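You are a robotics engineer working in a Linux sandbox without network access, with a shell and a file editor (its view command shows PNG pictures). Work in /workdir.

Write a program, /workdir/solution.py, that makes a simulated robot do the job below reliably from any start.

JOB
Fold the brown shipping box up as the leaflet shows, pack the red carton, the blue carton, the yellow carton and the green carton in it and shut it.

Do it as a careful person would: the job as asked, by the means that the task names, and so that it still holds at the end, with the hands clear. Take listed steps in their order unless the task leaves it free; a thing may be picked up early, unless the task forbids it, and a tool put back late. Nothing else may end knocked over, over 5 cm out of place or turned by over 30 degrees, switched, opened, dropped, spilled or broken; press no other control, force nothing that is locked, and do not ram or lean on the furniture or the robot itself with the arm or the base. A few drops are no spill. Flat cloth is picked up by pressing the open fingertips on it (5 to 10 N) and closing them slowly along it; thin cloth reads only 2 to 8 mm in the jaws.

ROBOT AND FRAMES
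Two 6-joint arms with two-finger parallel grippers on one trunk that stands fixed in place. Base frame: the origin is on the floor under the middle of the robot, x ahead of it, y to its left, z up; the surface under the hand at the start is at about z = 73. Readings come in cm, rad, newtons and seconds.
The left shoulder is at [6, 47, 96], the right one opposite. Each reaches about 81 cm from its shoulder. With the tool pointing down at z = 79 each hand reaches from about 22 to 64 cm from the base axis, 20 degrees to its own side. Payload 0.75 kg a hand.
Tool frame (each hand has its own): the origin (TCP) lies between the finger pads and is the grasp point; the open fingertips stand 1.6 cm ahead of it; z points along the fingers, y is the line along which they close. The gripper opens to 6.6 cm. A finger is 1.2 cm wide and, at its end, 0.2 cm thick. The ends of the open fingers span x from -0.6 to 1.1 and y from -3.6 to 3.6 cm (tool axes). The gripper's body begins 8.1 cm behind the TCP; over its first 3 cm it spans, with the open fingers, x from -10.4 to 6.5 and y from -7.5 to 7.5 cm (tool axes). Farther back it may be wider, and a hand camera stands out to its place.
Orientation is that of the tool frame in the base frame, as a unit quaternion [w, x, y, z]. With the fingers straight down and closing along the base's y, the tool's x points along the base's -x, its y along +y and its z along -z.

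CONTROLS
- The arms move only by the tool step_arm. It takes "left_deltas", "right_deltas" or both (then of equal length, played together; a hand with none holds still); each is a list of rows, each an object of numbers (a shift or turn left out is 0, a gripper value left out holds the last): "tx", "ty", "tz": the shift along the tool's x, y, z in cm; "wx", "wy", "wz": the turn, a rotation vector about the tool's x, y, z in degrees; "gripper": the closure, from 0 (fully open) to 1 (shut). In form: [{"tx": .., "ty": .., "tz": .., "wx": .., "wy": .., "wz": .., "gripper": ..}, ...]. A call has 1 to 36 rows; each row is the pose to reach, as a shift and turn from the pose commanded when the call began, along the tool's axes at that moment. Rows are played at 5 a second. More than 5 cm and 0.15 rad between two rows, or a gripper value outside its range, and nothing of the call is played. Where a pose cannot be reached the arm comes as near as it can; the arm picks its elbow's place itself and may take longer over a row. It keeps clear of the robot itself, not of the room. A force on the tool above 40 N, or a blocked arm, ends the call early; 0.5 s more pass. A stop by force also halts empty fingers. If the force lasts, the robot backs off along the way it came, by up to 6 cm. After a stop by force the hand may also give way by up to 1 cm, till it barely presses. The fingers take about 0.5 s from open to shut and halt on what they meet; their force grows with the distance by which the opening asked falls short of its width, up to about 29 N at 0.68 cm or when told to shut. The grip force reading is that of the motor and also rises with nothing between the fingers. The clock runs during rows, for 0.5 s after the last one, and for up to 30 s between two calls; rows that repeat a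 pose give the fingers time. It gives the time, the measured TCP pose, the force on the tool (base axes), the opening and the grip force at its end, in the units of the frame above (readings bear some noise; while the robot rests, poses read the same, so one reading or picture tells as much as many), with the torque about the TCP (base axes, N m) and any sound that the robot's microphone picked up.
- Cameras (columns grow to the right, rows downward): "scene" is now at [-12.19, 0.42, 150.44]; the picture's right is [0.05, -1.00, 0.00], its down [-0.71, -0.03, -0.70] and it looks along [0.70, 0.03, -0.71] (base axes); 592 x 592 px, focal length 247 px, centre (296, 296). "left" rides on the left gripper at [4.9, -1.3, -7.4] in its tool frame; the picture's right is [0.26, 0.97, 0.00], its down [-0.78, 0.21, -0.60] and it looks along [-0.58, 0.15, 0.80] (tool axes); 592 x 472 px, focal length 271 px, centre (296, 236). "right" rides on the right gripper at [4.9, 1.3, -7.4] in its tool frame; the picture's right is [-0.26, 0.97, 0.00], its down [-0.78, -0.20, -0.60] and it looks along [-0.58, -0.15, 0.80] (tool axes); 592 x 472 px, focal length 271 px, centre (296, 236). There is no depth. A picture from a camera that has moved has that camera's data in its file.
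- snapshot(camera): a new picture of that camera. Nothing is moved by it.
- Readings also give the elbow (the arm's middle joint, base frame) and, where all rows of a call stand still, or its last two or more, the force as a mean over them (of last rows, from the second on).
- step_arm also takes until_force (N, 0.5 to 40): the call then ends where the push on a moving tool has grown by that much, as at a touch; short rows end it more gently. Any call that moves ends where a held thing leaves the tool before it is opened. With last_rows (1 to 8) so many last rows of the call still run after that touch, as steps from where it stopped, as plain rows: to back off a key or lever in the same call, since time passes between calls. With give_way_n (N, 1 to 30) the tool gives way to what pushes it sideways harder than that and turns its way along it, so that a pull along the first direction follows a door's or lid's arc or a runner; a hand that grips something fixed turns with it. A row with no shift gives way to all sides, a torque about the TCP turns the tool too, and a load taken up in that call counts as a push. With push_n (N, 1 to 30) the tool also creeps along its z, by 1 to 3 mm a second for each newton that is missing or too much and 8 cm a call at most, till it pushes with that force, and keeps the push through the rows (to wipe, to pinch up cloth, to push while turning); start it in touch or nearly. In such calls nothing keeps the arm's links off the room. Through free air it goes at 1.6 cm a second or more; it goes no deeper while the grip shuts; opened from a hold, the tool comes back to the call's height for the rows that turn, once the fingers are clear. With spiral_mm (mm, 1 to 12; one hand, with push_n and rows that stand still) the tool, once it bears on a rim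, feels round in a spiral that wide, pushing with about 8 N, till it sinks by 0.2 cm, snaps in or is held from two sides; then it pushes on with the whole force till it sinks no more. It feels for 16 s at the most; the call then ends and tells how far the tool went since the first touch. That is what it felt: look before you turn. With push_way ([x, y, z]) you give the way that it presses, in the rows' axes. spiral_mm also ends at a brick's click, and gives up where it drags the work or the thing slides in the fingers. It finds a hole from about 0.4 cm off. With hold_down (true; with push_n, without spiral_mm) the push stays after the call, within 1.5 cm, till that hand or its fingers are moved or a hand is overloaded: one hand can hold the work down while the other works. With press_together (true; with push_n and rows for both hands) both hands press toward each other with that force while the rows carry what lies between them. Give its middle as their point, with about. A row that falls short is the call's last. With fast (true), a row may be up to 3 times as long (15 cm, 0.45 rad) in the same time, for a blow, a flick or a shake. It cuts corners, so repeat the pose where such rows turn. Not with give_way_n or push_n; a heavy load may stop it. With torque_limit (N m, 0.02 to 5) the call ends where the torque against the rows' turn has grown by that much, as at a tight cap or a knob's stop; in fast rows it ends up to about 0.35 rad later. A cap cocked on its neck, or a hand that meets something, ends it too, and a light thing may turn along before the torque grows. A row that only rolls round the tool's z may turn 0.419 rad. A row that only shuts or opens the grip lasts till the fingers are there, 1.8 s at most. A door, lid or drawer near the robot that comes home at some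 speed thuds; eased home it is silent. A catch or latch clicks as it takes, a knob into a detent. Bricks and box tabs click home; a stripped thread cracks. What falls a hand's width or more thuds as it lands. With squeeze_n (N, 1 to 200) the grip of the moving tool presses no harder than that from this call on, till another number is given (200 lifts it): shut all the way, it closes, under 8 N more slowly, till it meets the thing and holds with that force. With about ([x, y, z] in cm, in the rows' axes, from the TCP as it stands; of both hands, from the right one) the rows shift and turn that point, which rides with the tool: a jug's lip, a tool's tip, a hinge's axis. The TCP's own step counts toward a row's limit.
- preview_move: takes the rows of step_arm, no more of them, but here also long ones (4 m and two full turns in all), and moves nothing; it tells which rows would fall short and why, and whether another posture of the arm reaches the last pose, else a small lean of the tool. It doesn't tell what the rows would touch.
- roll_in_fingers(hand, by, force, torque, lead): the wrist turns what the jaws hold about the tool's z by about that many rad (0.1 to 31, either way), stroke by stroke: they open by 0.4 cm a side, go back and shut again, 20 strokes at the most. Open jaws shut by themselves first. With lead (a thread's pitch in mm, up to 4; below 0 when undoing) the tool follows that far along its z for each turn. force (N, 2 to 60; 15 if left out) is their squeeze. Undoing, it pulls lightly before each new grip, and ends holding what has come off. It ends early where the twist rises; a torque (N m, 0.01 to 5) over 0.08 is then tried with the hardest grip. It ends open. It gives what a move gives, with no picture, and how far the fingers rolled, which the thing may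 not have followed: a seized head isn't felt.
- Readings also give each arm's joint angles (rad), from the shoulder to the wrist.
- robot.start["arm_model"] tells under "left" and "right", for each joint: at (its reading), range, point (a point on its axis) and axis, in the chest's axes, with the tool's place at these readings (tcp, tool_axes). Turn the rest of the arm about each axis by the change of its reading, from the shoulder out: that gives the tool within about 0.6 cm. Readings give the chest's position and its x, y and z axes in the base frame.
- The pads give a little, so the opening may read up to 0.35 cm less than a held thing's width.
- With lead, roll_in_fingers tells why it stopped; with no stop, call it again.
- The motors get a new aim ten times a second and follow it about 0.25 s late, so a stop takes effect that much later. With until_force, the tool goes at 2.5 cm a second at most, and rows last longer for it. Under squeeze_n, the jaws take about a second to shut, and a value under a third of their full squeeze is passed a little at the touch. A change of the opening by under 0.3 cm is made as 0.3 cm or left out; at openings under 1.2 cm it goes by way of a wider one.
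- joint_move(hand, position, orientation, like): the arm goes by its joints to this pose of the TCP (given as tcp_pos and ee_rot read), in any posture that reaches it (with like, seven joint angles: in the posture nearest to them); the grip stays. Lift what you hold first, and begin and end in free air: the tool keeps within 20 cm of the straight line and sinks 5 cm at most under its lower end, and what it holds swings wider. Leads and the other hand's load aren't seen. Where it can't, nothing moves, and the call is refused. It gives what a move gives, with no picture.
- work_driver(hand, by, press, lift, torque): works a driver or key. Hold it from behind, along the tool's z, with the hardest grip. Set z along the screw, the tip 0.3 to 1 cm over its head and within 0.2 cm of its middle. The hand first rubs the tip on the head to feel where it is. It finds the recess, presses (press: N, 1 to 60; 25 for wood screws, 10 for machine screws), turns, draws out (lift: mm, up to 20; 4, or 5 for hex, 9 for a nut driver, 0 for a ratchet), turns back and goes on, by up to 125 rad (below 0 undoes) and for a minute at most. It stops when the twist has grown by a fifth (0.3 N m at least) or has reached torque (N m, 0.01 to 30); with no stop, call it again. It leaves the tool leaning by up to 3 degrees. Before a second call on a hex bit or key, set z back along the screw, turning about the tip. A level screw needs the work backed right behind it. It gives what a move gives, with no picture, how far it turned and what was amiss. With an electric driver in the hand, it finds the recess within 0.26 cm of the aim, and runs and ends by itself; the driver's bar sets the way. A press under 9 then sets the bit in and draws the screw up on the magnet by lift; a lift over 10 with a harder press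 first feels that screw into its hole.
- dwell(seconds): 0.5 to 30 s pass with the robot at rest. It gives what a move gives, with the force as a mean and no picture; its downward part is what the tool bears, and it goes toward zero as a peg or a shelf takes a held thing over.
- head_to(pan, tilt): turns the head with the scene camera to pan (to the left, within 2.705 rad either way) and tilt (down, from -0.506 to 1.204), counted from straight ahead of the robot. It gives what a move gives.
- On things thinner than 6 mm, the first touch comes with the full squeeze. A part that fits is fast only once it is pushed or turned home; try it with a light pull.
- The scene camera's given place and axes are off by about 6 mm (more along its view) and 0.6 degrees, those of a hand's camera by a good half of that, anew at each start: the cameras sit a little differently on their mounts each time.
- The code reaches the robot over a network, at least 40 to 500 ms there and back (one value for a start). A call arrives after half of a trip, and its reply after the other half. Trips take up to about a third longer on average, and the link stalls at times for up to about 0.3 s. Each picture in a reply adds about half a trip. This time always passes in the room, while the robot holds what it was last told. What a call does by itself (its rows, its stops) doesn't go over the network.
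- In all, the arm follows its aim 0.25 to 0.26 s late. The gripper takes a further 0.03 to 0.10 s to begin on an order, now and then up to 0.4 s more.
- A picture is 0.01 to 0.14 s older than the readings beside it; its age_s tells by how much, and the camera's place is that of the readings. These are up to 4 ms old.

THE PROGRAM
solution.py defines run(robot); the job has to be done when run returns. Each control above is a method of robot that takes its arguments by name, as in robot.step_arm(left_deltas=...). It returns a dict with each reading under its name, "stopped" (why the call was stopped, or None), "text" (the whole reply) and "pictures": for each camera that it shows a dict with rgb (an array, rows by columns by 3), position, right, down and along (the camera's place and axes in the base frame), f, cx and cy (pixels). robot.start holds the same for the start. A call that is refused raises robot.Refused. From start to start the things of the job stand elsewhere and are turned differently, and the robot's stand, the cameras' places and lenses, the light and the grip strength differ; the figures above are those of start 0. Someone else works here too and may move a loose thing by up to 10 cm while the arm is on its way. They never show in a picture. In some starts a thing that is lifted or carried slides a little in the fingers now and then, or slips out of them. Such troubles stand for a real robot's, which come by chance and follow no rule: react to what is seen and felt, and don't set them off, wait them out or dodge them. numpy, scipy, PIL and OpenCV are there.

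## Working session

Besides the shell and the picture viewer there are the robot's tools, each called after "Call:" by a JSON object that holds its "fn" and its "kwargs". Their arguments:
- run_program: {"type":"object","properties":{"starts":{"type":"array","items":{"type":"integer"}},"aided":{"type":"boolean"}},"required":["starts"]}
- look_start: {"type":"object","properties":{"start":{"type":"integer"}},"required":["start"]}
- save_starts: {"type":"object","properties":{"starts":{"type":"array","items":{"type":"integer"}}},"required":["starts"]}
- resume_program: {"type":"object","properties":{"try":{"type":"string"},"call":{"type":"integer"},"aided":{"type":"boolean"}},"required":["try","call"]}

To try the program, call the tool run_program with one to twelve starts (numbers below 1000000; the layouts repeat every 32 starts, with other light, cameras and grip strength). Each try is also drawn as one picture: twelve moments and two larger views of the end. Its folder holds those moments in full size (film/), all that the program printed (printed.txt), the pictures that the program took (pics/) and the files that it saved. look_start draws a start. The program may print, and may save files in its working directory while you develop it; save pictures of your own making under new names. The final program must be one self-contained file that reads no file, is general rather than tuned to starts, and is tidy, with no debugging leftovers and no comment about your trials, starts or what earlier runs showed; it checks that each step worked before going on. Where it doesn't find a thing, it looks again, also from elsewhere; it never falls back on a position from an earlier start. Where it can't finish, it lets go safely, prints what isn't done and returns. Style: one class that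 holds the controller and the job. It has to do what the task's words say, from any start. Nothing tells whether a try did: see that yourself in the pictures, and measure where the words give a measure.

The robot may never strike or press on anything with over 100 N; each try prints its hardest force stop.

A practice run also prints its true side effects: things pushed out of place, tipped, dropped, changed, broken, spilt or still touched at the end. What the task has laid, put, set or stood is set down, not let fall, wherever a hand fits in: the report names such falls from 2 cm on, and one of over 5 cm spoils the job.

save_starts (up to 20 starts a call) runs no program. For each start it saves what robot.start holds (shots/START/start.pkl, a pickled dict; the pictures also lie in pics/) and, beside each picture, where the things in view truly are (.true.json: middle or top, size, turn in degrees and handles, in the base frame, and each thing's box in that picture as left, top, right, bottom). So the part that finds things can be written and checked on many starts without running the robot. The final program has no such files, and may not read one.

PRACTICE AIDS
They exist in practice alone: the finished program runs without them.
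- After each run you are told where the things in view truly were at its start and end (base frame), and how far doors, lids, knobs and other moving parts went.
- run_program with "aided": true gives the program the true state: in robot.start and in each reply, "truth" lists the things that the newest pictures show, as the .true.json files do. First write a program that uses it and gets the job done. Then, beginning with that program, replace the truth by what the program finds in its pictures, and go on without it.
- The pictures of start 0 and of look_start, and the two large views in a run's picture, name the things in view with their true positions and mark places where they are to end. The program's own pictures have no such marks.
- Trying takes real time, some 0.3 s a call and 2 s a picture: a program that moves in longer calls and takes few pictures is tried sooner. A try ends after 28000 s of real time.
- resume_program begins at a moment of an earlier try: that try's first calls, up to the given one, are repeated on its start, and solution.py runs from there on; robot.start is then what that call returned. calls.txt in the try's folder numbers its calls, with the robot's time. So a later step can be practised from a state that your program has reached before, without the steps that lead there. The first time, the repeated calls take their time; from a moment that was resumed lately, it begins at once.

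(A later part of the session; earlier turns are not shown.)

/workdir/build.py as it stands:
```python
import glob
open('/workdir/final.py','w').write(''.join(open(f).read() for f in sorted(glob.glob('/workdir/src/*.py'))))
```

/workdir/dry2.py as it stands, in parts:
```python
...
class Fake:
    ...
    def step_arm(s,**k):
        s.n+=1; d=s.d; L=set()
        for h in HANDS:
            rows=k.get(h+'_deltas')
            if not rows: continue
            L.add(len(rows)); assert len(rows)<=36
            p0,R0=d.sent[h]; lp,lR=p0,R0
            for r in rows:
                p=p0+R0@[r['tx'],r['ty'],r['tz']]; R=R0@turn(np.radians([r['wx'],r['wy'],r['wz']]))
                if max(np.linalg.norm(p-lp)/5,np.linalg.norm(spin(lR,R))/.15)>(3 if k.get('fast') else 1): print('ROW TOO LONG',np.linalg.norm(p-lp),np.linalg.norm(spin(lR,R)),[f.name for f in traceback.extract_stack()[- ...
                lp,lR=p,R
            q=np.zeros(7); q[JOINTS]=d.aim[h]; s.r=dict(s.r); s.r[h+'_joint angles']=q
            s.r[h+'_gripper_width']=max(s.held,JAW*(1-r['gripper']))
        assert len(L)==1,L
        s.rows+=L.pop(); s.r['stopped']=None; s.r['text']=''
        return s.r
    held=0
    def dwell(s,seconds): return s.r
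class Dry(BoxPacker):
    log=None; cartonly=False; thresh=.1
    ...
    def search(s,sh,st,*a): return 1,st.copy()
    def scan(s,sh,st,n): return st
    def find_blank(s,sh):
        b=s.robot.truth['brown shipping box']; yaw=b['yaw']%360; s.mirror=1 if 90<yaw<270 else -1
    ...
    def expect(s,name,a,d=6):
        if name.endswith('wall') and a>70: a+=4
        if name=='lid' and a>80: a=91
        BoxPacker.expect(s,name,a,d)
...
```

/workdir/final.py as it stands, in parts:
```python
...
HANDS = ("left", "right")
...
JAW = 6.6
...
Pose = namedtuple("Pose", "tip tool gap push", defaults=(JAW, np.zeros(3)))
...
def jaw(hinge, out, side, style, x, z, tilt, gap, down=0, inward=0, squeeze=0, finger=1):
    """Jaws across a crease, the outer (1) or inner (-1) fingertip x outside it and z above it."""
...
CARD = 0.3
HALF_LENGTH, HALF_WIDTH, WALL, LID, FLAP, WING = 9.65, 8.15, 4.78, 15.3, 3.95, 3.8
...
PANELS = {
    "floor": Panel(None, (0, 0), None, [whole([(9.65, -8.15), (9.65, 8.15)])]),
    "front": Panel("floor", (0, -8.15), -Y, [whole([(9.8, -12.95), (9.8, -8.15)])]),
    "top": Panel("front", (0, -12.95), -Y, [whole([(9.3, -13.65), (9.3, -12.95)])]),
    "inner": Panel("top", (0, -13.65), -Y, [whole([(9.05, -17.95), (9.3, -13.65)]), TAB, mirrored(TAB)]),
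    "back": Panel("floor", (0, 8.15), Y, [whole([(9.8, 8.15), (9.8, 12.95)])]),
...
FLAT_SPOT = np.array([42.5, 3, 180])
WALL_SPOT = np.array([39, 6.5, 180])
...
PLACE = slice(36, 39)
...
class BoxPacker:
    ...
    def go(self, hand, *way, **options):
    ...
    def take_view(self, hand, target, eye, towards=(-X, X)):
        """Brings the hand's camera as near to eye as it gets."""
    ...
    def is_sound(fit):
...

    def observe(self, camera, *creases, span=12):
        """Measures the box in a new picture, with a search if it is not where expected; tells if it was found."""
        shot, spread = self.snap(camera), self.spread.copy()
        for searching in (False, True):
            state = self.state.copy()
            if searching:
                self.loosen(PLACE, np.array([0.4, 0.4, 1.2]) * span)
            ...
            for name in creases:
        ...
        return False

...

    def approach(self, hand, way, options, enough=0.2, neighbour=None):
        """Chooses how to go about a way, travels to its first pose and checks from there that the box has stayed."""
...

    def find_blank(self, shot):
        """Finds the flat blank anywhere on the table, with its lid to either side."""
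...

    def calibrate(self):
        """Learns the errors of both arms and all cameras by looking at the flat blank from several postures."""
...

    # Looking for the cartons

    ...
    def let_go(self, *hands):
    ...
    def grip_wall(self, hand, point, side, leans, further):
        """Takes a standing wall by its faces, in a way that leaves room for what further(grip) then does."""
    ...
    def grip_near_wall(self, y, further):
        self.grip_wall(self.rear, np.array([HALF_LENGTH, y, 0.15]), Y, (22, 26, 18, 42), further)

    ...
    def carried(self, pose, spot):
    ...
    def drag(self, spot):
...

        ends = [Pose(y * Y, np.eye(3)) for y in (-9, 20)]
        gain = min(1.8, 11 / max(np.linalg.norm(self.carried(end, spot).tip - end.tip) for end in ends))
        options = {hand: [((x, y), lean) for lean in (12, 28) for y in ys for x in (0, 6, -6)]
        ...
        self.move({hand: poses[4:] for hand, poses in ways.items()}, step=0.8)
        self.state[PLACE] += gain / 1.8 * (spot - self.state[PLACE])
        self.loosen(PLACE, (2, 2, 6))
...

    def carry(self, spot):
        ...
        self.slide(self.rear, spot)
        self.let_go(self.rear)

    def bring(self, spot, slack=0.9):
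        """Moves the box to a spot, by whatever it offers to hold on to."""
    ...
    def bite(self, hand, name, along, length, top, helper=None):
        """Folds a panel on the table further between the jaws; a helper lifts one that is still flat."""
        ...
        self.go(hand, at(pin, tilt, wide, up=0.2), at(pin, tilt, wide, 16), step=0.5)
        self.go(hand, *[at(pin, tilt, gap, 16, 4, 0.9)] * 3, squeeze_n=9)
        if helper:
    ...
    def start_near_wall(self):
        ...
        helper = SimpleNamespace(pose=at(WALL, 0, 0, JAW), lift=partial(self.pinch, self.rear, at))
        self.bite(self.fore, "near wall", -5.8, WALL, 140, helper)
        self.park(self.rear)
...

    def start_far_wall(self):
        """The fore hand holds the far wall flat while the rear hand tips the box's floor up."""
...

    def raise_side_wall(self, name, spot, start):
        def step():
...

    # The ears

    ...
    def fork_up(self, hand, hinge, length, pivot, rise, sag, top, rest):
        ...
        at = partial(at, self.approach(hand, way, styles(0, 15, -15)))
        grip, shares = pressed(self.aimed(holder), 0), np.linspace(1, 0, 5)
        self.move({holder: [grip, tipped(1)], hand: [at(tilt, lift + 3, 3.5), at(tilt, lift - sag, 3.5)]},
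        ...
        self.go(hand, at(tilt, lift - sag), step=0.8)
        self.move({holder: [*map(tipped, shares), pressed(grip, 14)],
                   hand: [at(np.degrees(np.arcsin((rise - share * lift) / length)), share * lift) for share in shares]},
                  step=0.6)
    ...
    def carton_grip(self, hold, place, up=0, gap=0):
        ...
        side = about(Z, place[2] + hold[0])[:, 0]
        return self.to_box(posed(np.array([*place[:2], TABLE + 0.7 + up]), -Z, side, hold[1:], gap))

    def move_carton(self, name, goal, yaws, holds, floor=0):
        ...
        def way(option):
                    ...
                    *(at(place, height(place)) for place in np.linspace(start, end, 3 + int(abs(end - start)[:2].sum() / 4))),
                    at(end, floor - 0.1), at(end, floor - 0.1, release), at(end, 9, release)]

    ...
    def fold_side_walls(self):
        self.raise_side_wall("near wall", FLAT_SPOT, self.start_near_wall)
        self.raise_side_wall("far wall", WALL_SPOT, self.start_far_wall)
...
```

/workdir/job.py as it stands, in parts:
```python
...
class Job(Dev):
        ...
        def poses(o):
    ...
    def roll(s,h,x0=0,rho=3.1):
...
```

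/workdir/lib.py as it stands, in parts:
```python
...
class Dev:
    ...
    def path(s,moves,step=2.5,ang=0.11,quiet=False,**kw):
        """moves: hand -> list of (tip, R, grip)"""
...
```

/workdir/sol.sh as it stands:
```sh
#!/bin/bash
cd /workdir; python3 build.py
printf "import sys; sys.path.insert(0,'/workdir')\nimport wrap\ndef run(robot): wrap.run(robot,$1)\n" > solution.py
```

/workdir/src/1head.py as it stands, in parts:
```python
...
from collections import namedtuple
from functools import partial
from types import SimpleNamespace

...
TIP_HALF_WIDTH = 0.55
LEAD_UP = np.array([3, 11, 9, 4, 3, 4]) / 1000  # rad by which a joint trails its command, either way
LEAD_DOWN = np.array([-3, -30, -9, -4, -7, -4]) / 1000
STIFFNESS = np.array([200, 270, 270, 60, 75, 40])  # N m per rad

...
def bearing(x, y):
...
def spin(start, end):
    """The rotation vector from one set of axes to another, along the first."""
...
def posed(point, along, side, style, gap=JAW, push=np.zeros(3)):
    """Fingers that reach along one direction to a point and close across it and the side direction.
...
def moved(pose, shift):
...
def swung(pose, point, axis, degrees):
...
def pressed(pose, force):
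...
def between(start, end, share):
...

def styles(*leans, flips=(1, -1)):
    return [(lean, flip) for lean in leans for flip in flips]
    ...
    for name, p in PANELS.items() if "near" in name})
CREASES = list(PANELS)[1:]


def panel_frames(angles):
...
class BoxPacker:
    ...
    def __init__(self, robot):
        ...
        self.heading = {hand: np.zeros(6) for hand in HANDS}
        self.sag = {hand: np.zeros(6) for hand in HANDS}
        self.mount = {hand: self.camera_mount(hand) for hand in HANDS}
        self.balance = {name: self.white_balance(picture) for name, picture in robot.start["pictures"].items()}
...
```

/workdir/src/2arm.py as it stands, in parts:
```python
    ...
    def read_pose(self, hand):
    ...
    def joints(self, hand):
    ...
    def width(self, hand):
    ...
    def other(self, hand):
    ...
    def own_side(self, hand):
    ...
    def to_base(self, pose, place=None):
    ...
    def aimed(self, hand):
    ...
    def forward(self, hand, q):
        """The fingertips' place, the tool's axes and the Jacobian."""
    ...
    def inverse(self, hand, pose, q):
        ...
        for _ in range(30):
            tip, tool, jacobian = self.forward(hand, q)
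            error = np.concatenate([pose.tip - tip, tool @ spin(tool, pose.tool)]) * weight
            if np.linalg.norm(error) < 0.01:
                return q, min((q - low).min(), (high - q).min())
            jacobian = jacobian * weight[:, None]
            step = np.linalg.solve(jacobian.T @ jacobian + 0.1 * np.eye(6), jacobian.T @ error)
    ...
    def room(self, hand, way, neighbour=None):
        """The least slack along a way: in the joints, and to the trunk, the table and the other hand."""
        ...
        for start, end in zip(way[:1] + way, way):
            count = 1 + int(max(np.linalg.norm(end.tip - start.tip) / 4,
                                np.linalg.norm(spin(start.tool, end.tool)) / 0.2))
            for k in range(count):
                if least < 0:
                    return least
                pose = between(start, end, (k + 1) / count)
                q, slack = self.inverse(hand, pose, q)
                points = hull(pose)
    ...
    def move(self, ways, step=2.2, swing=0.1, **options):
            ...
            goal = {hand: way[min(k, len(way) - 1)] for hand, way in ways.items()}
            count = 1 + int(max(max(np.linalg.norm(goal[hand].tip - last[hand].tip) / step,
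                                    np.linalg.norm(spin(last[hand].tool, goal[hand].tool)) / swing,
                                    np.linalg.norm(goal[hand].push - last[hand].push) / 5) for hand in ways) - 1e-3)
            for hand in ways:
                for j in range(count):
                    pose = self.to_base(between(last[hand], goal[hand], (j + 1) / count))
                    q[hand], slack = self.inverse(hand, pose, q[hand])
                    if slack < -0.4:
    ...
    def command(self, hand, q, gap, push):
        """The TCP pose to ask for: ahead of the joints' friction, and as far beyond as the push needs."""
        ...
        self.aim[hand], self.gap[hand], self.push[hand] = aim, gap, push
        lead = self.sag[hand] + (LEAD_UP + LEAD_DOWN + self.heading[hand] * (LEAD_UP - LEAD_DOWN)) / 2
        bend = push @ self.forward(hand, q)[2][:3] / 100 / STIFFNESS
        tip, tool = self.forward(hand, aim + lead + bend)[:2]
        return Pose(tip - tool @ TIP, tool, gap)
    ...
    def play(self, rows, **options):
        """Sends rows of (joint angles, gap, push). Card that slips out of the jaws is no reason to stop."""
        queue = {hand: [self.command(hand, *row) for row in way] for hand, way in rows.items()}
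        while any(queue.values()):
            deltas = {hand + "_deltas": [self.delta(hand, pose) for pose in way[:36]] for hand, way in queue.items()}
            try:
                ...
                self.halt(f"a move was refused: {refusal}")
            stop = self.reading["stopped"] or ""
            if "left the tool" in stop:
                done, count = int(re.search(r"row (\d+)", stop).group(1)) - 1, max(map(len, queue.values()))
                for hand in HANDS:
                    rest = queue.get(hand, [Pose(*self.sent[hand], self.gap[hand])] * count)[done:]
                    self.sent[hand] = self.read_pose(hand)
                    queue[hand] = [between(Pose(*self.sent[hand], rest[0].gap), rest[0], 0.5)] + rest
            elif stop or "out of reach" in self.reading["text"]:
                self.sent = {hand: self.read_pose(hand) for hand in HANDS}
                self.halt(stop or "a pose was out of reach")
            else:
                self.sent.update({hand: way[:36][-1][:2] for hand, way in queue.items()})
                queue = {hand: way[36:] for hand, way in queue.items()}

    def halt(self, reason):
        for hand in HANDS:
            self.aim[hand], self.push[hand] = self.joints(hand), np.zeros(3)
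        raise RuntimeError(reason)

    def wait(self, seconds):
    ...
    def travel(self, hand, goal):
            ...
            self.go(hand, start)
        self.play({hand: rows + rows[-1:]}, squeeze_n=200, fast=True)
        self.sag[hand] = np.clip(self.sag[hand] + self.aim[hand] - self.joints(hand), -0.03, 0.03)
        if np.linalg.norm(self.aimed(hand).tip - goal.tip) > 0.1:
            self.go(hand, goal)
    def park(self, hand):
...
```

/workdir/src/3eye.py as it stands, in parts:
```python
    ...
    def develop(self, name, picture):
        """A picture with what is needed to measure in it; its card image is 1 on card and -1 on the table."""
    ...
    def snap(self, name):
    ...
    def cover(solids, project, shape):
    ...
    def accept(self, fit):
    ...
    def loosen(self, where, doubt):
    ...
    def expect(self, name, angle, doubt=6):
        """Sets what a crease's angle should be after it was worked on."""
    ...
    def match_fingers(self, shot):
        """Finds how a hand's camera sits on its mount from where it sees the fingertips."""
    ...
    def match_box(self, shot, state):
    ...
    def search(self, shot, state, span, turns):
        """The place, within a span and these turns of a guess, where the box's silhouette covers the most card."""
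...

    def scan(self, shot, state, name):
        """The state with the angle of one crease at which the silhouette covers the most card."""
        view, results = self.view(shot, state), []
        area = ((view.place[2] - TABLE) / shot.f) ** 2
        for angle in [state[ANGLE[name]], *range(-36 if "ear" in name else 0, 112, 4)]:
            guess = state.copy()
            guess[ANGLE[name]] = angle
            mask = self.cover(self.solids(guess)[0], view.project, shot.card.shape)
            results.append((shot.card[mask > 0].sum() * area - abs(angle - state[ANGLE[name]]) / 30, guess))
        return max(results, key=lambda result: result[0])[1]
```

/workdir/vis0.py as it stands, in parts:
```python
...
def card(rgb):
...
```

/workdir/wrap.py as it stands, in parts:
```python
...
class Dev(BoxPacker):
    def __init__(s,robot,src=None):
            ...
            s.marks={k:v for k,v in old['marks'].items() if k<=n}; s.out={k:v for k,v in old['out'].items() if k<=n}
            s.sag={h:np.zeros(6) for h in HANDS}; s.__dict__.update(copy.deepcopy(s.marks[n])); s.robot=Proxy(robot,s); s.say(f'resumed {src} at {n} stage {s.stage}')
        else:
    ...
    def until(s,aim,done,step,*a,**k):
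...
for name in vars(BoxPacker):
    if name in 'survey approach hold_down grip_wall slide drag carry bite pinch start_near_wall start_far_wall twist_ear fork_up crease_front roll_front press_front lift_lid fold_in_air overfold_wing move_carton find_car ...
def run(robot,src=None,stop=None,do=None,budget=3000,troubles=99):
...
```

```bash
cd /workdir
python3 - <<'EOF'
import re
def sub(f,a,b):
    s=open(f).read(); assert s.count(a)==1,(f,a,s.count(a)); open(f,'w').write(s.replace(a,b))
H,A,E,L,F,D=[f'src/{n}.py' for n in ('1head','2arm','3eye','4look','5fold','6lid')]
sub(H,'''LEAD_UP = np.array([3, 11, 9, 4, 3, 4]) / 1000  # rad by which a joint trails its command, either way
LEAD_DOWN = np.array([-3, -30, -9, -4, -7, -4]) / 1000
''','''LEAD_UP = np.array([3, 9, 9, 4, 3, 4]) / 1000  # rad by which a joint trails its command, either way
LEAD_DOWN = np.array([-3, 6, -9, -4, -7, -4]) / 1000
LEAD_DOWN_PER_REACH = np.array([0, -0.7, 0, 0, 0, 0]) / 1000
''')
sub(H,'''        self.sag = {hand: np.zeros(6) for hand in HANDS}
''','''        self.adrift = set(HANDS)
''')
sub(A,'''        lead = self.sag[hand] + (LEAD_UP + LEAD_DOWN + self.heading[hand] * (LEAD_UP - LEAD_DOWN)) / 2
        bend = push @ self.forward(hand, q)[2][:3] / 100 / STIFFNESS
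''','''        tip, tool, jacobian = self.forward(hand, q)
        down = LEAD_DOWN + LEAD_DOWN_PER_REACH * np.hypot(*(tip - 15 * tool[:, 2] - self.model[hand].points[0])[:2])
        lead = (LEAD_UP + down + self.heading[hand] * (LEAD_UP - down)) / 2
        bend = push @ jacobian[:3] / 100 / STIFFNESS
''')
sub(A,'''            stop = self.reading["stopped"] or ""
            if "left the tool" in stop:''','''            stop = self.reading["stopped"] or ""
            shortfalls = re.findall(r"short by ([\\d.]+) cm and ([\\d.]+) rad", self.reading["text"])
            if stop or shortfalls:
                self.adrift = set(HANDS)
            if "left the tool" in stop:''')
sub(A,'''            elif stop or "out of reach" in self.reading["text"]:
                self.sent = {hand: self.read_pose(hand) for hand in HANDS}
                self.halt(stop or "a pose was out of reach")
            else:
                self.sent.update({hand: way[:36][-1][:2] for hand, way in queue.items()})
                queue = {hand: way[36:] for hand, way in queue.items()}
''','''            elif stop:
                self.sent = {hand: self.read_pose(hand) for hand in HANDS}
                self.halt(stop)
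            else:
                self.sent.update({hand: way[:36][-1][:2] for hand, way in queue.items()})
                queue = {hand: way[36:] for hand, way in queue.items()}
                if any(float(shift) > 1.2 or float(angle) > 0.15 for shift, angle in shortfalls):
                    self.halt("a pose was out of reach")
''')
sub(A,'''            self.aim[hand], self.push[hand] = self.joints(hand), np.zeros(3)
        raise RuntimeError(reason)
''','''            self.aim[hand], self.push[hand], self.heading[hand] = self.joints(hand), np.zeros(3), np.zeros(6)
        raise RuntimeError(reason)

    def anchor(self, hand):
        """Rows count from the commanded pose, which a stop leaves uncertain; a joint move sets it anew."""
        if hand in self.adrift:
            place, tool = self.sent[hand]
            with suppress(self.robot.Refused):
                self.reading = self.robot.joint_move(
                    hand=hand, position=place.tolist(), like=list(self.reading[hand + "_joint angles"]),
                    orientation=np.roll(Rotation.from_matrix(tool).as_quat(), 1).tolist())
                self.adrift.remove(hand)
''')
sub(H,'''from functools import partial
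''','''from contextlib import suppress
from functools import partial
from itertools import cycle
''')
sub(A,'''        self.play({hand: rows + rows[-1:]}, squeeze_n=200, fast=True)
        self.sag[hand] = np.clip(self.sag[hand] + self.aim[hand] - self.joints(hand), -0.03, 0.03)
''','''        self.anchor(hand)
        self.play({hand: rows + rows[-1:]}, squeeze_n=200, fast=True)
''')
# scan over several shots
sub(E,'''    def scan(self, shot, state, name):
        """The state with the angle of one crease at which the silhouette covers the most card."""
        view, results = self.view(shot, state), []
        area = ((view.place[2] - TABLE) / shot.f) ** 2
        for angle in [state[ANGLE[name]], *range(-36 if "ear" in name else 0, 112, 4)]:
            guess = state.copy()
            guess[ANGLE[name]] = angle
            mask = self.cover(self.solids(guess)[0], view.project, shot.card.shape)
            results.append((shot.card[mask > 0].sum() * area - abs(angle - state[ANGLE[name]]) / 30, guess))
        return max(results, key=lambda result: result[0])[1]
''','''    def scan(self, shots, state, name):
        """The state with the angle of one crease at which the silhouette covers the most card."""
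        views, results = [self.view(shot, state) for shot in shots], []
        for angle in [state[ANGLE[name]], *range(-36 if "ear" in name else 0, 112, 4)]:
            guess = state.copy()
            guess[ANGLE[name]] = angle
            solids = self.solids(guess)[0]
            area = sum(shot.card[self.cover(solids, view.project, shot.card.shape) > 0].sum()
                       * ((view.place[2] - TABLE) / shot.f) ** 2 for shot, view in zip(shots, views))
            results.append((area - abs(angle - state[ANGLE[name]]) / 30, guess))
        return max(results, key=lambda result: result[0])[1]
''')
s=open(L).read()
a=s.index('    def observe('); b=s.index('    def approach(')
s=s[:a]+'''    def measure(self, shot, *creases, span=12):
        """Measures the box in a picture, with a search if it is not where expected; tells if it was found."""
        spread = self.spread.copy()
        for searching in (False, True):
            state = self.state.copy()
            if searching:
                self.loosen(PLACE, np.array([0.4, 0.4, 1.2]) * span)
                state = self.search(shot, state, span, np.arange(-3, 3.1, 1 / 3) * span)[1]
            for name in creases:
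                state = self.scan([shot], state, name)
                self.loosen(ANGLE[name], 3 + abs(state[ANGLE[name]] - self.angle(name)))
            fit = self.match_box(shot, state)
            if self.is_sound(fit):
                self.accept(fit)
                return True
            self.spread = spread.copy()
        return False

    def observe(self, camera, *creases, span=12):
        return self.measure(self.snap(camera), *creases, span=span)

    def survey(self, hand, *creases, x=0, y=0):
        """Measures the box from above after it was touched, from elsewhere too if need be."""
        self.loosen(PLACE, (0.6, 0.6, 2))
        self.loosen(slice(PLACE.stop, None), 0.3 + 1.5 * (abs(self.state[PLACE.stop:]) > 5))
        for aside in (np.zeros(3), 7 * Y + 5 * Z, -7 * Y + 5 * Z):
            self.take_view(hand, x * X + y * Y, y * Y + 34 * Z + aside)
            shot = self.snap(hand)
            if self.measure(shot, *creases):
                for name in set(creases) & set(SIDE_WALLS):
                    self.gauge_wall(shot, name)
                return
            self.park(hand)
            self.observe("scene", *creases, span=16)
        raise RuntimeError("the box is not seen")

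    def gauge_wall(self, shot, name):
        """A low side wall takes a second view, as its edge hardly moves in the first; a steep one may bend its ears."""
        if self.angle(name) > 70:
            self.measure(shot, *(ear for ear in CREASES if PANELS[ear].parent == name))
        elif self.angle(name) < 55:
            self.take_view(shot.name, 5 * PANELS[name].out, 16 * X + 30 * Z)
            shots = self.snap(shot.name), shot
            self.expect(name, self.scan(shots, self.state, name)[ANGLE[name]])
            for shot in shots:
                self.measure(shot)

'''+s[b:]
a=s.index('    def calibrate('); b=s.index('    # Looking for the cartons')
s=s[:a]+'''    def look_round(self, hand):
        """Feeds the filter with views of the flat blank from several postures, and tells how many were of use."""
        own, used = self.own_side(hand), 0
        middle = 7 * Y + 8 * own
        for target, eye, toward in ((0 * X, 36 * Z, X), (0 * X, 4 * own + 34 * Z, -X),
                                    (6 * own, 6 * own + 27 * Z, -own), (-4 * X, 5 * X + 16 * own + 27 * Z, own),
                                    (4 * X, -10 * X + 9 * own + 28 * Z, X), (0 * X, 10 * X + 28 * Z, -X + own)):
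            self.take_view(hand, middle + target, middle + eye, (toward,))
            shot = self.snap(hand)
            self.match_fingers(shot)
            fit = self.match_box(shot, self.search(shot, self.state, 8, range(-9, 10, 3))[1])
            if self.is_sound(fit):
                self.accept(fit)
                used += 1
        self.park(hand)
        return used

    def calibrate(self):
        """Learns the errors of both arms and all cameras from the flat blank, and again if it was moved meanwhile."""
        for hand in HANDS:
            self.park(hand)
        for _ in range(3):
            self.state, self.spread = np.zeros(len(FIRST_DOUBT)), np.diag(FIRST_DOUBT ** 2)
            for hand in HANDS:
                self.match_fingers(self.develop(hand, self.robot.start["pictures"][hand]))
            before = self.snap("scene")
            if not self.find_blank(before) and not any(self.find_blank(self.snap(hand)) for hand in HANDS):
                raise RuntimeError("the flat box is not seen")
            if all(self.look_round(hand) >= 3 for hand in HANDS) and all(
                    self.is_sound(self.match_box(shot, self.state.copy())) for shot in (before, self.snap("scene"))):
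                return
        raise RuntimeError("the views of the flat box do not agree")

'''+s[b:]
open(L,'w').write(s)
sub(H,'''CREASES = list(PANELS)[1:]
''','''CREASES = list(PANELS)[1:]
SIDE_WALLS = ("near wall", "far wall")
''')
EOF
grep -n "develop" src/*.py
```

```text
src/3eye.py:21:    def develop(self, name, picture):
src/3eye.py:42:        return self.develop(name, self.robot.snapshot(camera=name)["pictures"][name])
src/4look.py:119:                self.match_fingers(self.develop(hand, self.robot.start["pictures"][hand]))
```

```bash
cd /workdir; python3 - <<'EOF'
def sub(f,a,b):
    s=open(f).read(); assert s.count(a)==1,(f,a,s.count(a)); open(f,'w').write(s.replace(a,b))
H,A,E,L,F,D=[f'src/{n}.py' for n in ('1head','2arm','3eye','4look','5fold','6lid')]
sub(F,'''        gain = min(1.8, 11 / max(''','''        gain = min(1.35, 12 / max(''')
sub(F,'''gain / 1.8 *''','''gain / 1.35 *''')
s=open(F).read()
a=s.index("        self.go(hand, *[at(pin, tilt, gap, 16, 4, 0.9)] * 3"); b=s.index("    def start_far_wall(")
s=s[:a]+'''        poses = [at(pin, tilt, gap, np.interp(angle, (120, 145), (16, 24)), 4,
                    np.interp(angle, (50, 90, 125, 145), (0.9, 0.3, 0.3, 0.6))) for angle, tilt, gap in path]
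        self.go(hand, *poses[:1] * 3, squeeze_n=9)
        if helper:
            self.go(self.other(hand), *leaving, step=1, squeeze_n=9)
        easy, (angle, tilt, gap) = sum(angle < 125 for angle, _, _ in path), path[-1]
        self.go(hand, *(pose for pose in poses[1:easy] for _ in range(2)), swing=0.025, squeeze_n=9)
        self.expect(name, 0.58 * angle - 3)
        self.go(hand, *(pose for pose in poses[easy:] + poses[-1:] for _ in range(3)), poses[-1]._replace(push=-10 * Z),
                swing=0.025, squeeze_n=20)
        self.go(hand, *(at(pin, tilt, min(JAW, gap + more), 8) for more in (0.3, 0.9, 1.8, 3)),
                at(pin, tilt - 5, JAW, 2), at(pin - 0.3, tilt / 2, JAW, up=0.5), at(pin - 0.8, 0, JAW, up=2),
                at(pin - 0.8, 0, JAW, up=7), step=0.6, squeeze_n=200)

    def pinch(self, hand, at, tilt):
        """Lifts the edge of a flat side wall a little, and gives the way to let go of it.

        The inner fingertip pins the box's floor; at the given tilt the outer one just clears the table.
        """
        def inner(*rest, up=0):
            return at(-pin, CARD + up, *rest, finger=-1)

        pin = JAW - WALL - 0.6
        self.go(hand, inner(tilt + 3, JAW, up=2), inner(tilt + 3, JAW, up=0.3), step=1.2, squeeze_n=200)
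        self.go(hand, inner(tilt + 3, JAW, 10), inner(tilt, JAW, 18), inner(tilt, JAW, 18), step=0.5)
        self.go(hand, *[inner(tilt, JAW - 0.6, 18, 4, 0.9)] * 6, squeeze_n=9)
        across = [(WALL * c + CARD / 2 * s + pin, WALL * s - 0.22) for c, s in map(cos_sin, (4, 8, 12.5))]
        self.go(hand, *(inner(bearing(*line), np.hypot(*line), 18, 4, 0.9) for line in across), swing=0.012, squeeze_n=9)
        tilt, gap = bearing(*across[-1]), self.width(hand)
        if self.reading[hand + "_finger_force"] < 3:
            raise RuntimeError("the wall's edge slipped")
        return [inner(tilt, gap + 0.4, 4), inner(tilt, JAW, up=0.5), inner(0, JAW, up=3), inner(0, JAW, up=8)]

    def start_near_wall(self, tilts):
        """The rear hand pinches the flat near wall up far enough for the fore hand to bite it."""
        def at(style, *rest, **more):
            return jaw(np.array([HALF_LENGTH, 5.8, 0]), X, Y, style, *rest, **more)

        def way(style):
            return [at(style, WALL + 0.6, 8, 2, JAW), at(style, WALL + 0.6, 0, -3, JAW), at(style, WALL - 1, 1, 10, JAW)]

        self.bring(FLAT_SPOT, 1.3)
        self.park(self.fore)
        at = partial(at, self.approach(self.rear, way, styles(30, 35, 40, flips=(1,)), 0.14))
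        helper = SimpleNamespace(pose=at(WALL, 0, 0, JAW), lift=partial(self.pinch, self.rear, at, next(tilts)))
        self.bite(self.fore, "near wall", -5.8, WALL, 140, helper)
        self.park(self.rear)

'''+s[b:]
a=s.index("    def raise_side_wall("); b=s.index("    # The ears")
s=s[:a]+'''    def ease_wall(self, name):
        """Bends a side wall that leans inward back, as its ears would catch on the floor."""
        hand, out = self.rear if name == "near wall" else self.fore, PANELS[name].out
        hinge, side = HALF_LENGTH * out + CARD / 2 * Z, self.own_side(hand)
        self.grip_wall(hand, hinge - 0.4 * out + 3 * side, side, WALL_LEANS, lambda grip: [])
        self.go(hand, *[swung(self.aimed(hand), hinge - 0.4 * out, np.cross(Z, out), 4)] * 2, swing=0.02)
        self.expect(name, 88)
        self.let_go(hand)

    def raise_side_wall(self, name, spot, start):
        def step():
            if self.angle(name) < 11:
                start()
            else:
                self.bring(spot, 2.5)
                self.park(self.rear)
                if self.angle(name) > 90:
                    self.ease_wall(name)
                else:
                    self.bite(self.fore, name, -5, WALL, WALL, 140 if self.angle(name) < 60 else 154)
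            self.survey(self.fore, name, x=PANELS[name].hinge[0] / 3)

        self.until(f"raising the {name}", lambda: 84.5 < self.angle(name) < 91.5, step, name, tries=10)

'''.replace('WALL, WALL, 140','WALL, 140')+s[b:]
open(F,'w').write(s)
sub(F,'''        self.let_go(self.rear)
        self.survey(self.fore, "far wall")
''','''        self.let_go(self.rear)
''')
sub(F,'''        self.grip_wall(self.rear, np.array([HALF_LENGTH, y, 0.15]), Y, (22, 26, 18, 42), further)''',
'''        """The jaws come in off centre: a push from outside slides the box, one from inside would unfold the wall."""
        self.grip_wall(self.rear, np.array([HALF_LENGTH - 0.3, y, CARD / 2]), Y, WALL_LEANS, further)''')
sub(H,'''SLOTS = ''','''WALL_LEANS = (22, 26, 18, 42, 34, 10, 0, 50)
SLOTS = ''')
sub(D,'''FLAT_SPOT, self.start_near_wall)''','''FLAT_SPOT, partial(self.start_near_wall, cycle((-1.7, -2.3, -1.2))))''')
sub(D,'''TABLE + 0.7 + up''','''TABLE + 0.8 + up''')
sub(D,'''at(end, floor - 0.1), at(end, floor - 0.1, release)''','''at(end, floor), at(end, floor, release)''')
sub('dry2.py','''    def dwell(s,seconds): return s.r''','''    def dwell(s,seconds): return s.r
    def joint_move(s,**k): return s.r''')
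sub('dry2.py',"s.r['text']=''","s.r['text']=''; s.r['left_finger_force']=s.r['right_finger_force']=9")
sub('dry2.py',"    def scan(s,sh,st,n): return st","    def scan(s,sh,st,n): return st\n    def is_sound(s,f): return True")
sub('dry2.py',"if name.endswith('wall') and a>70: a+=4","if name.endswith('wall') and a>80: a=87")
sub('wrap.py',"s.sag={h:np.zeros(6) for h in HANDS}; ","s.adrift=set(HANDS); ")
sub('wrap.py',"'survey approach ","'ease_wall survey approach ")
EOF
python3 build.py; cat > t12.py <<'EOF'
from dry2 import *
d=Dry(7,7); d.thresh=-9; d.find_blank(None); d.let_go(*HANDS)
for k in ('near wall','far wall'): d.expect(k,87)
for y in (2,6.5,10):
  for x in (33,35,37,39,42,45,48):
    d.state[PLACE]=x,y,180
    def way(style):
        pose=posed(np.array([HALF_LENGTH-.3,3,2.15]),-Z,Y,style,4); return [moved(pose,6*Z),pose,d.carried(pose,WALL_SPOT),moved(d.carried(pose,WALL_SPOT),6*Z)]
    print(x,y,[round(max(d.room(d.rear,way((l,f))) for f in (1,-1)),2) for l in (0,10,18,22,26,34,42,50)])
EOF
python3 t12.py | sed 's/np.float64//g'; python3 dry2.py 0.06 0 7
```

```text
33 2 [(0.19), (0.24), (0.28), (0.15), (0.01), (-0.29), (-0.41), (-0.02)]
35 2 [(0.25), (0.36), (0.29), (0.16), (0.14), (0.16), (0.23), (0.28)]
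37 2 [(0.25), (0.36), (0.42), (0.44), (0.37), (0.29), (0.33), (0.41)]
39 2 [(0.25), (0.36), (0.42), (0.45), (0.4), (0.32), (0.33), (0.41)]
42 2 [(0.25), (0.36), (0.42), (0.45), (0.46), (0.34), (0.33), (0.41)]
45 2 [(0.25), (0.36), (0.42), (0.45), (0.46), (0.34), (0.33), (0.41)]
48 2 [(0.22), (0.33), (0.39), (0.41), (0.42), (0.34), (0.33), (0.41)]
33 6.5 [(0.18), (0.24), (0.28), (0.18), (0.04), (-0.26), (-0.44), (-0.19)]
35 6.5 [(0.25), (0.36), (0.32), (0.19), (0.13), (0.15), (0.2), (0.25)]
37 6.5 [(0.25), (0.36), (0.42), (0.45), (0.44), (0.31), (0.3), (0.39)]
39 6.5 [(0.25), (0.36), (0.42), (0.45), (0.46), (0.34), (0.33), (0.41)]
42 6.5 [(0.19), (0.31), (0.38), (0.41), (0.42), (0.34), (0.33), (0.41)]
45 6.5 [(0.11), (0.26), (0.33), (0.36), (0.38), (0.34), (0.33), (0.39)]
48 6.5 [(-0.24), (0.19), (0.27), (0.3), (0.32), (0.34), (0.33), (0.35)]
33 10 [(0.18), (0.23), (0.26), (0.21), (0.07), (-0.24), (-0.47), (-0.15)]
35 10 [(0.17), (0.31), (0.35), (0.22), (0.12), (0.14), (0.17), (0.24)]
37 10 [(0.14), (0.28), (0.36), (0.39), (0.41), (0.34), (0.28), (0.35)]
39 10 [(0.09), (0.25), (0.33), (0.36), (0.38), (0.34), (0.32), (0.37)]
42 10 [(-0.6), (0.19), (0.28), (0.31), (0.34), (0.34), (0.33), (0.37)]
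45 10 [(-8.61), (0.12), (0.22), (0.26), (0.29), (0.32), (0.33), (0.33)]
48 10 [(-13.65), (0.01), (0.15), (0.19), (0.23), (0.27), (0.28), (0.28)]
The box is folded, packed and shut.
0 calls 522 rows 4168 26s [0. 0. 0. 0. 0. 0. 0. 0. 0. 0. 0. 0.]
ROW TOO LONG 5.022662668590904 0.04470651877732294 ['step', 'move_carton', 'move_carton', 'go', 'move', 'play', 'step_arm']
ROW TOO LONG 5.018156349204909 0.04460199571247178 ['step', 'move_carton', 'move_carton', 'go', 'move', 'play', 'step_arm']
The box is folded, packed and shut.
7 calls 523 rows 4248 25s [0. 0. 0. 0. 0. 0. 0. 0. 0. 0. 0. 0.]
```

```bash
cd /workdir; python3 - <<'EOF'
def sub(f,a,b):
    s=open(f).read(); assert s.count(a)==1,(f,a,s.count(a)); open(f,'w').write(s.replace(a,b))
H,A,E,L,F,D=[f'src/{n}.py' for n in ('1head','2arm','3eye','4look','5fold','6lid')]
sub(H,'''def styles(''','''def shares(pairs, step, swing):
    """Where to divide the lines between pairs of poses so that no part of any is too long."""
    count = max(max(np.linalg.norm(end.tip - start.tip) / step, np.linalg.norm(spin(start.tool, end.tool)) / swing,
                    np.linalg.norm(end.push - start.push) / 5) for start, end in pairs)
    return np.linspace(0, 1, 2 + int(count - 1e-3))[1:]


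def styles(''')
sub(A,'''            count = 1 + int(max(np.linalg.norm(end.tip - start.tip) / 4,
                                np.linalg.norm(spin(start.tool, end.tool)) / 0.2))
            for k in range(count):
                if least < 0:
                    return least
                pose = between(start, end, (k + 1) / count)
''','''            for share in shares([(pressed(start, 0), pressed(end, 0))], 4, 0.2):
                if least < 0:
                    return least
                pose = between(start, end, share)
''')
sub(A,'''            count = 1 + int(max(max(np.linalg.norm(goal[hand].tip - last[hand].tip) / step,
                                    np.linalg.norm(spin(last[hand].tool, goal[hand].tool)) / swing,
                                    np.linalg.norm(goal[hand].push - last[hand].push) / 5) for hand in ways) - 1e-3)
            for hand in ways:
                for j in range(count):
                    pose = self.to_base(between(last[hand], goal[hand], (j + 1) / count))
''','''            for share in shares([(last[hand], goal[hand]) for hand in ways], step, swing):
                for hand in ways:
                    pose = self.to_base(between(last[hand], goal[hand], share))
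''')
sub(A,'''        queue = {hand: [self.command(hand, *row) for row in way] for hand, way in rows.items()}
        while any(queue.values()):
''','''        queue, last = {hand: [] for hand in rows}, {hand: Pose(*self.sent[hand]) for hand in rows}
        for step in zip(*rows.values()):
            goal = {hand: self.command(hand, *row) for hand, row in zip(rows, step)}
            limits = (14, 0.42) if "fast" in options else (4.8, 0.14)
            for share in shares([(last[hand], goal[hand]) for hand in rows], *limits):
                for hand in rows:
                    queue[hand].append(between(last[hand], goal[hand], share)._replace(gap=goal[hand].gap))
            last = goal
        while any(queue.values()):
''')
s=open(F).read().replace('grip, shares = pressed(self.aimed(holder), 0), np.linspace(1, 0, 5)','grip, back = pressed(self.aimed(holder), 0), np.linspace(1, 0, 5)').replace('map(tipped, shares)','map(tipped, back)').replace('for share in shares]}','for share in back]}')
open(F,'w').write(s)
EOF
grep -n "shares" src/*.py; ./sol.sh "stop='folding the ears in',budget=1500,troubles=4";  python3 dry2.py 0.06 7
```

```text
src/1head.py:119:def shares(pairs, step, swing):
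src/2arm.py:113:            for share in shares([(pressed(start, 0), pressed(end, 0))], 4, 0.2):
src/2arm.py:142:            for share in shares([(last[hand], goal[hand]) for hand in ways], step, swing):
src/2arm.py:179:            for share in shares([(last[hand], goal[hand]) for hand in rows], *limits):
The box is folded, packed and shut.
7 calls 523 rows 4250 22s [0. 0. 0. 0. 0. 0. 0. 0. 0. 0. 0. 0.]
```

```bash
cd /workdir; ./sol.sh "budget=2400,troubles=4"
```

```text
(no output)
```

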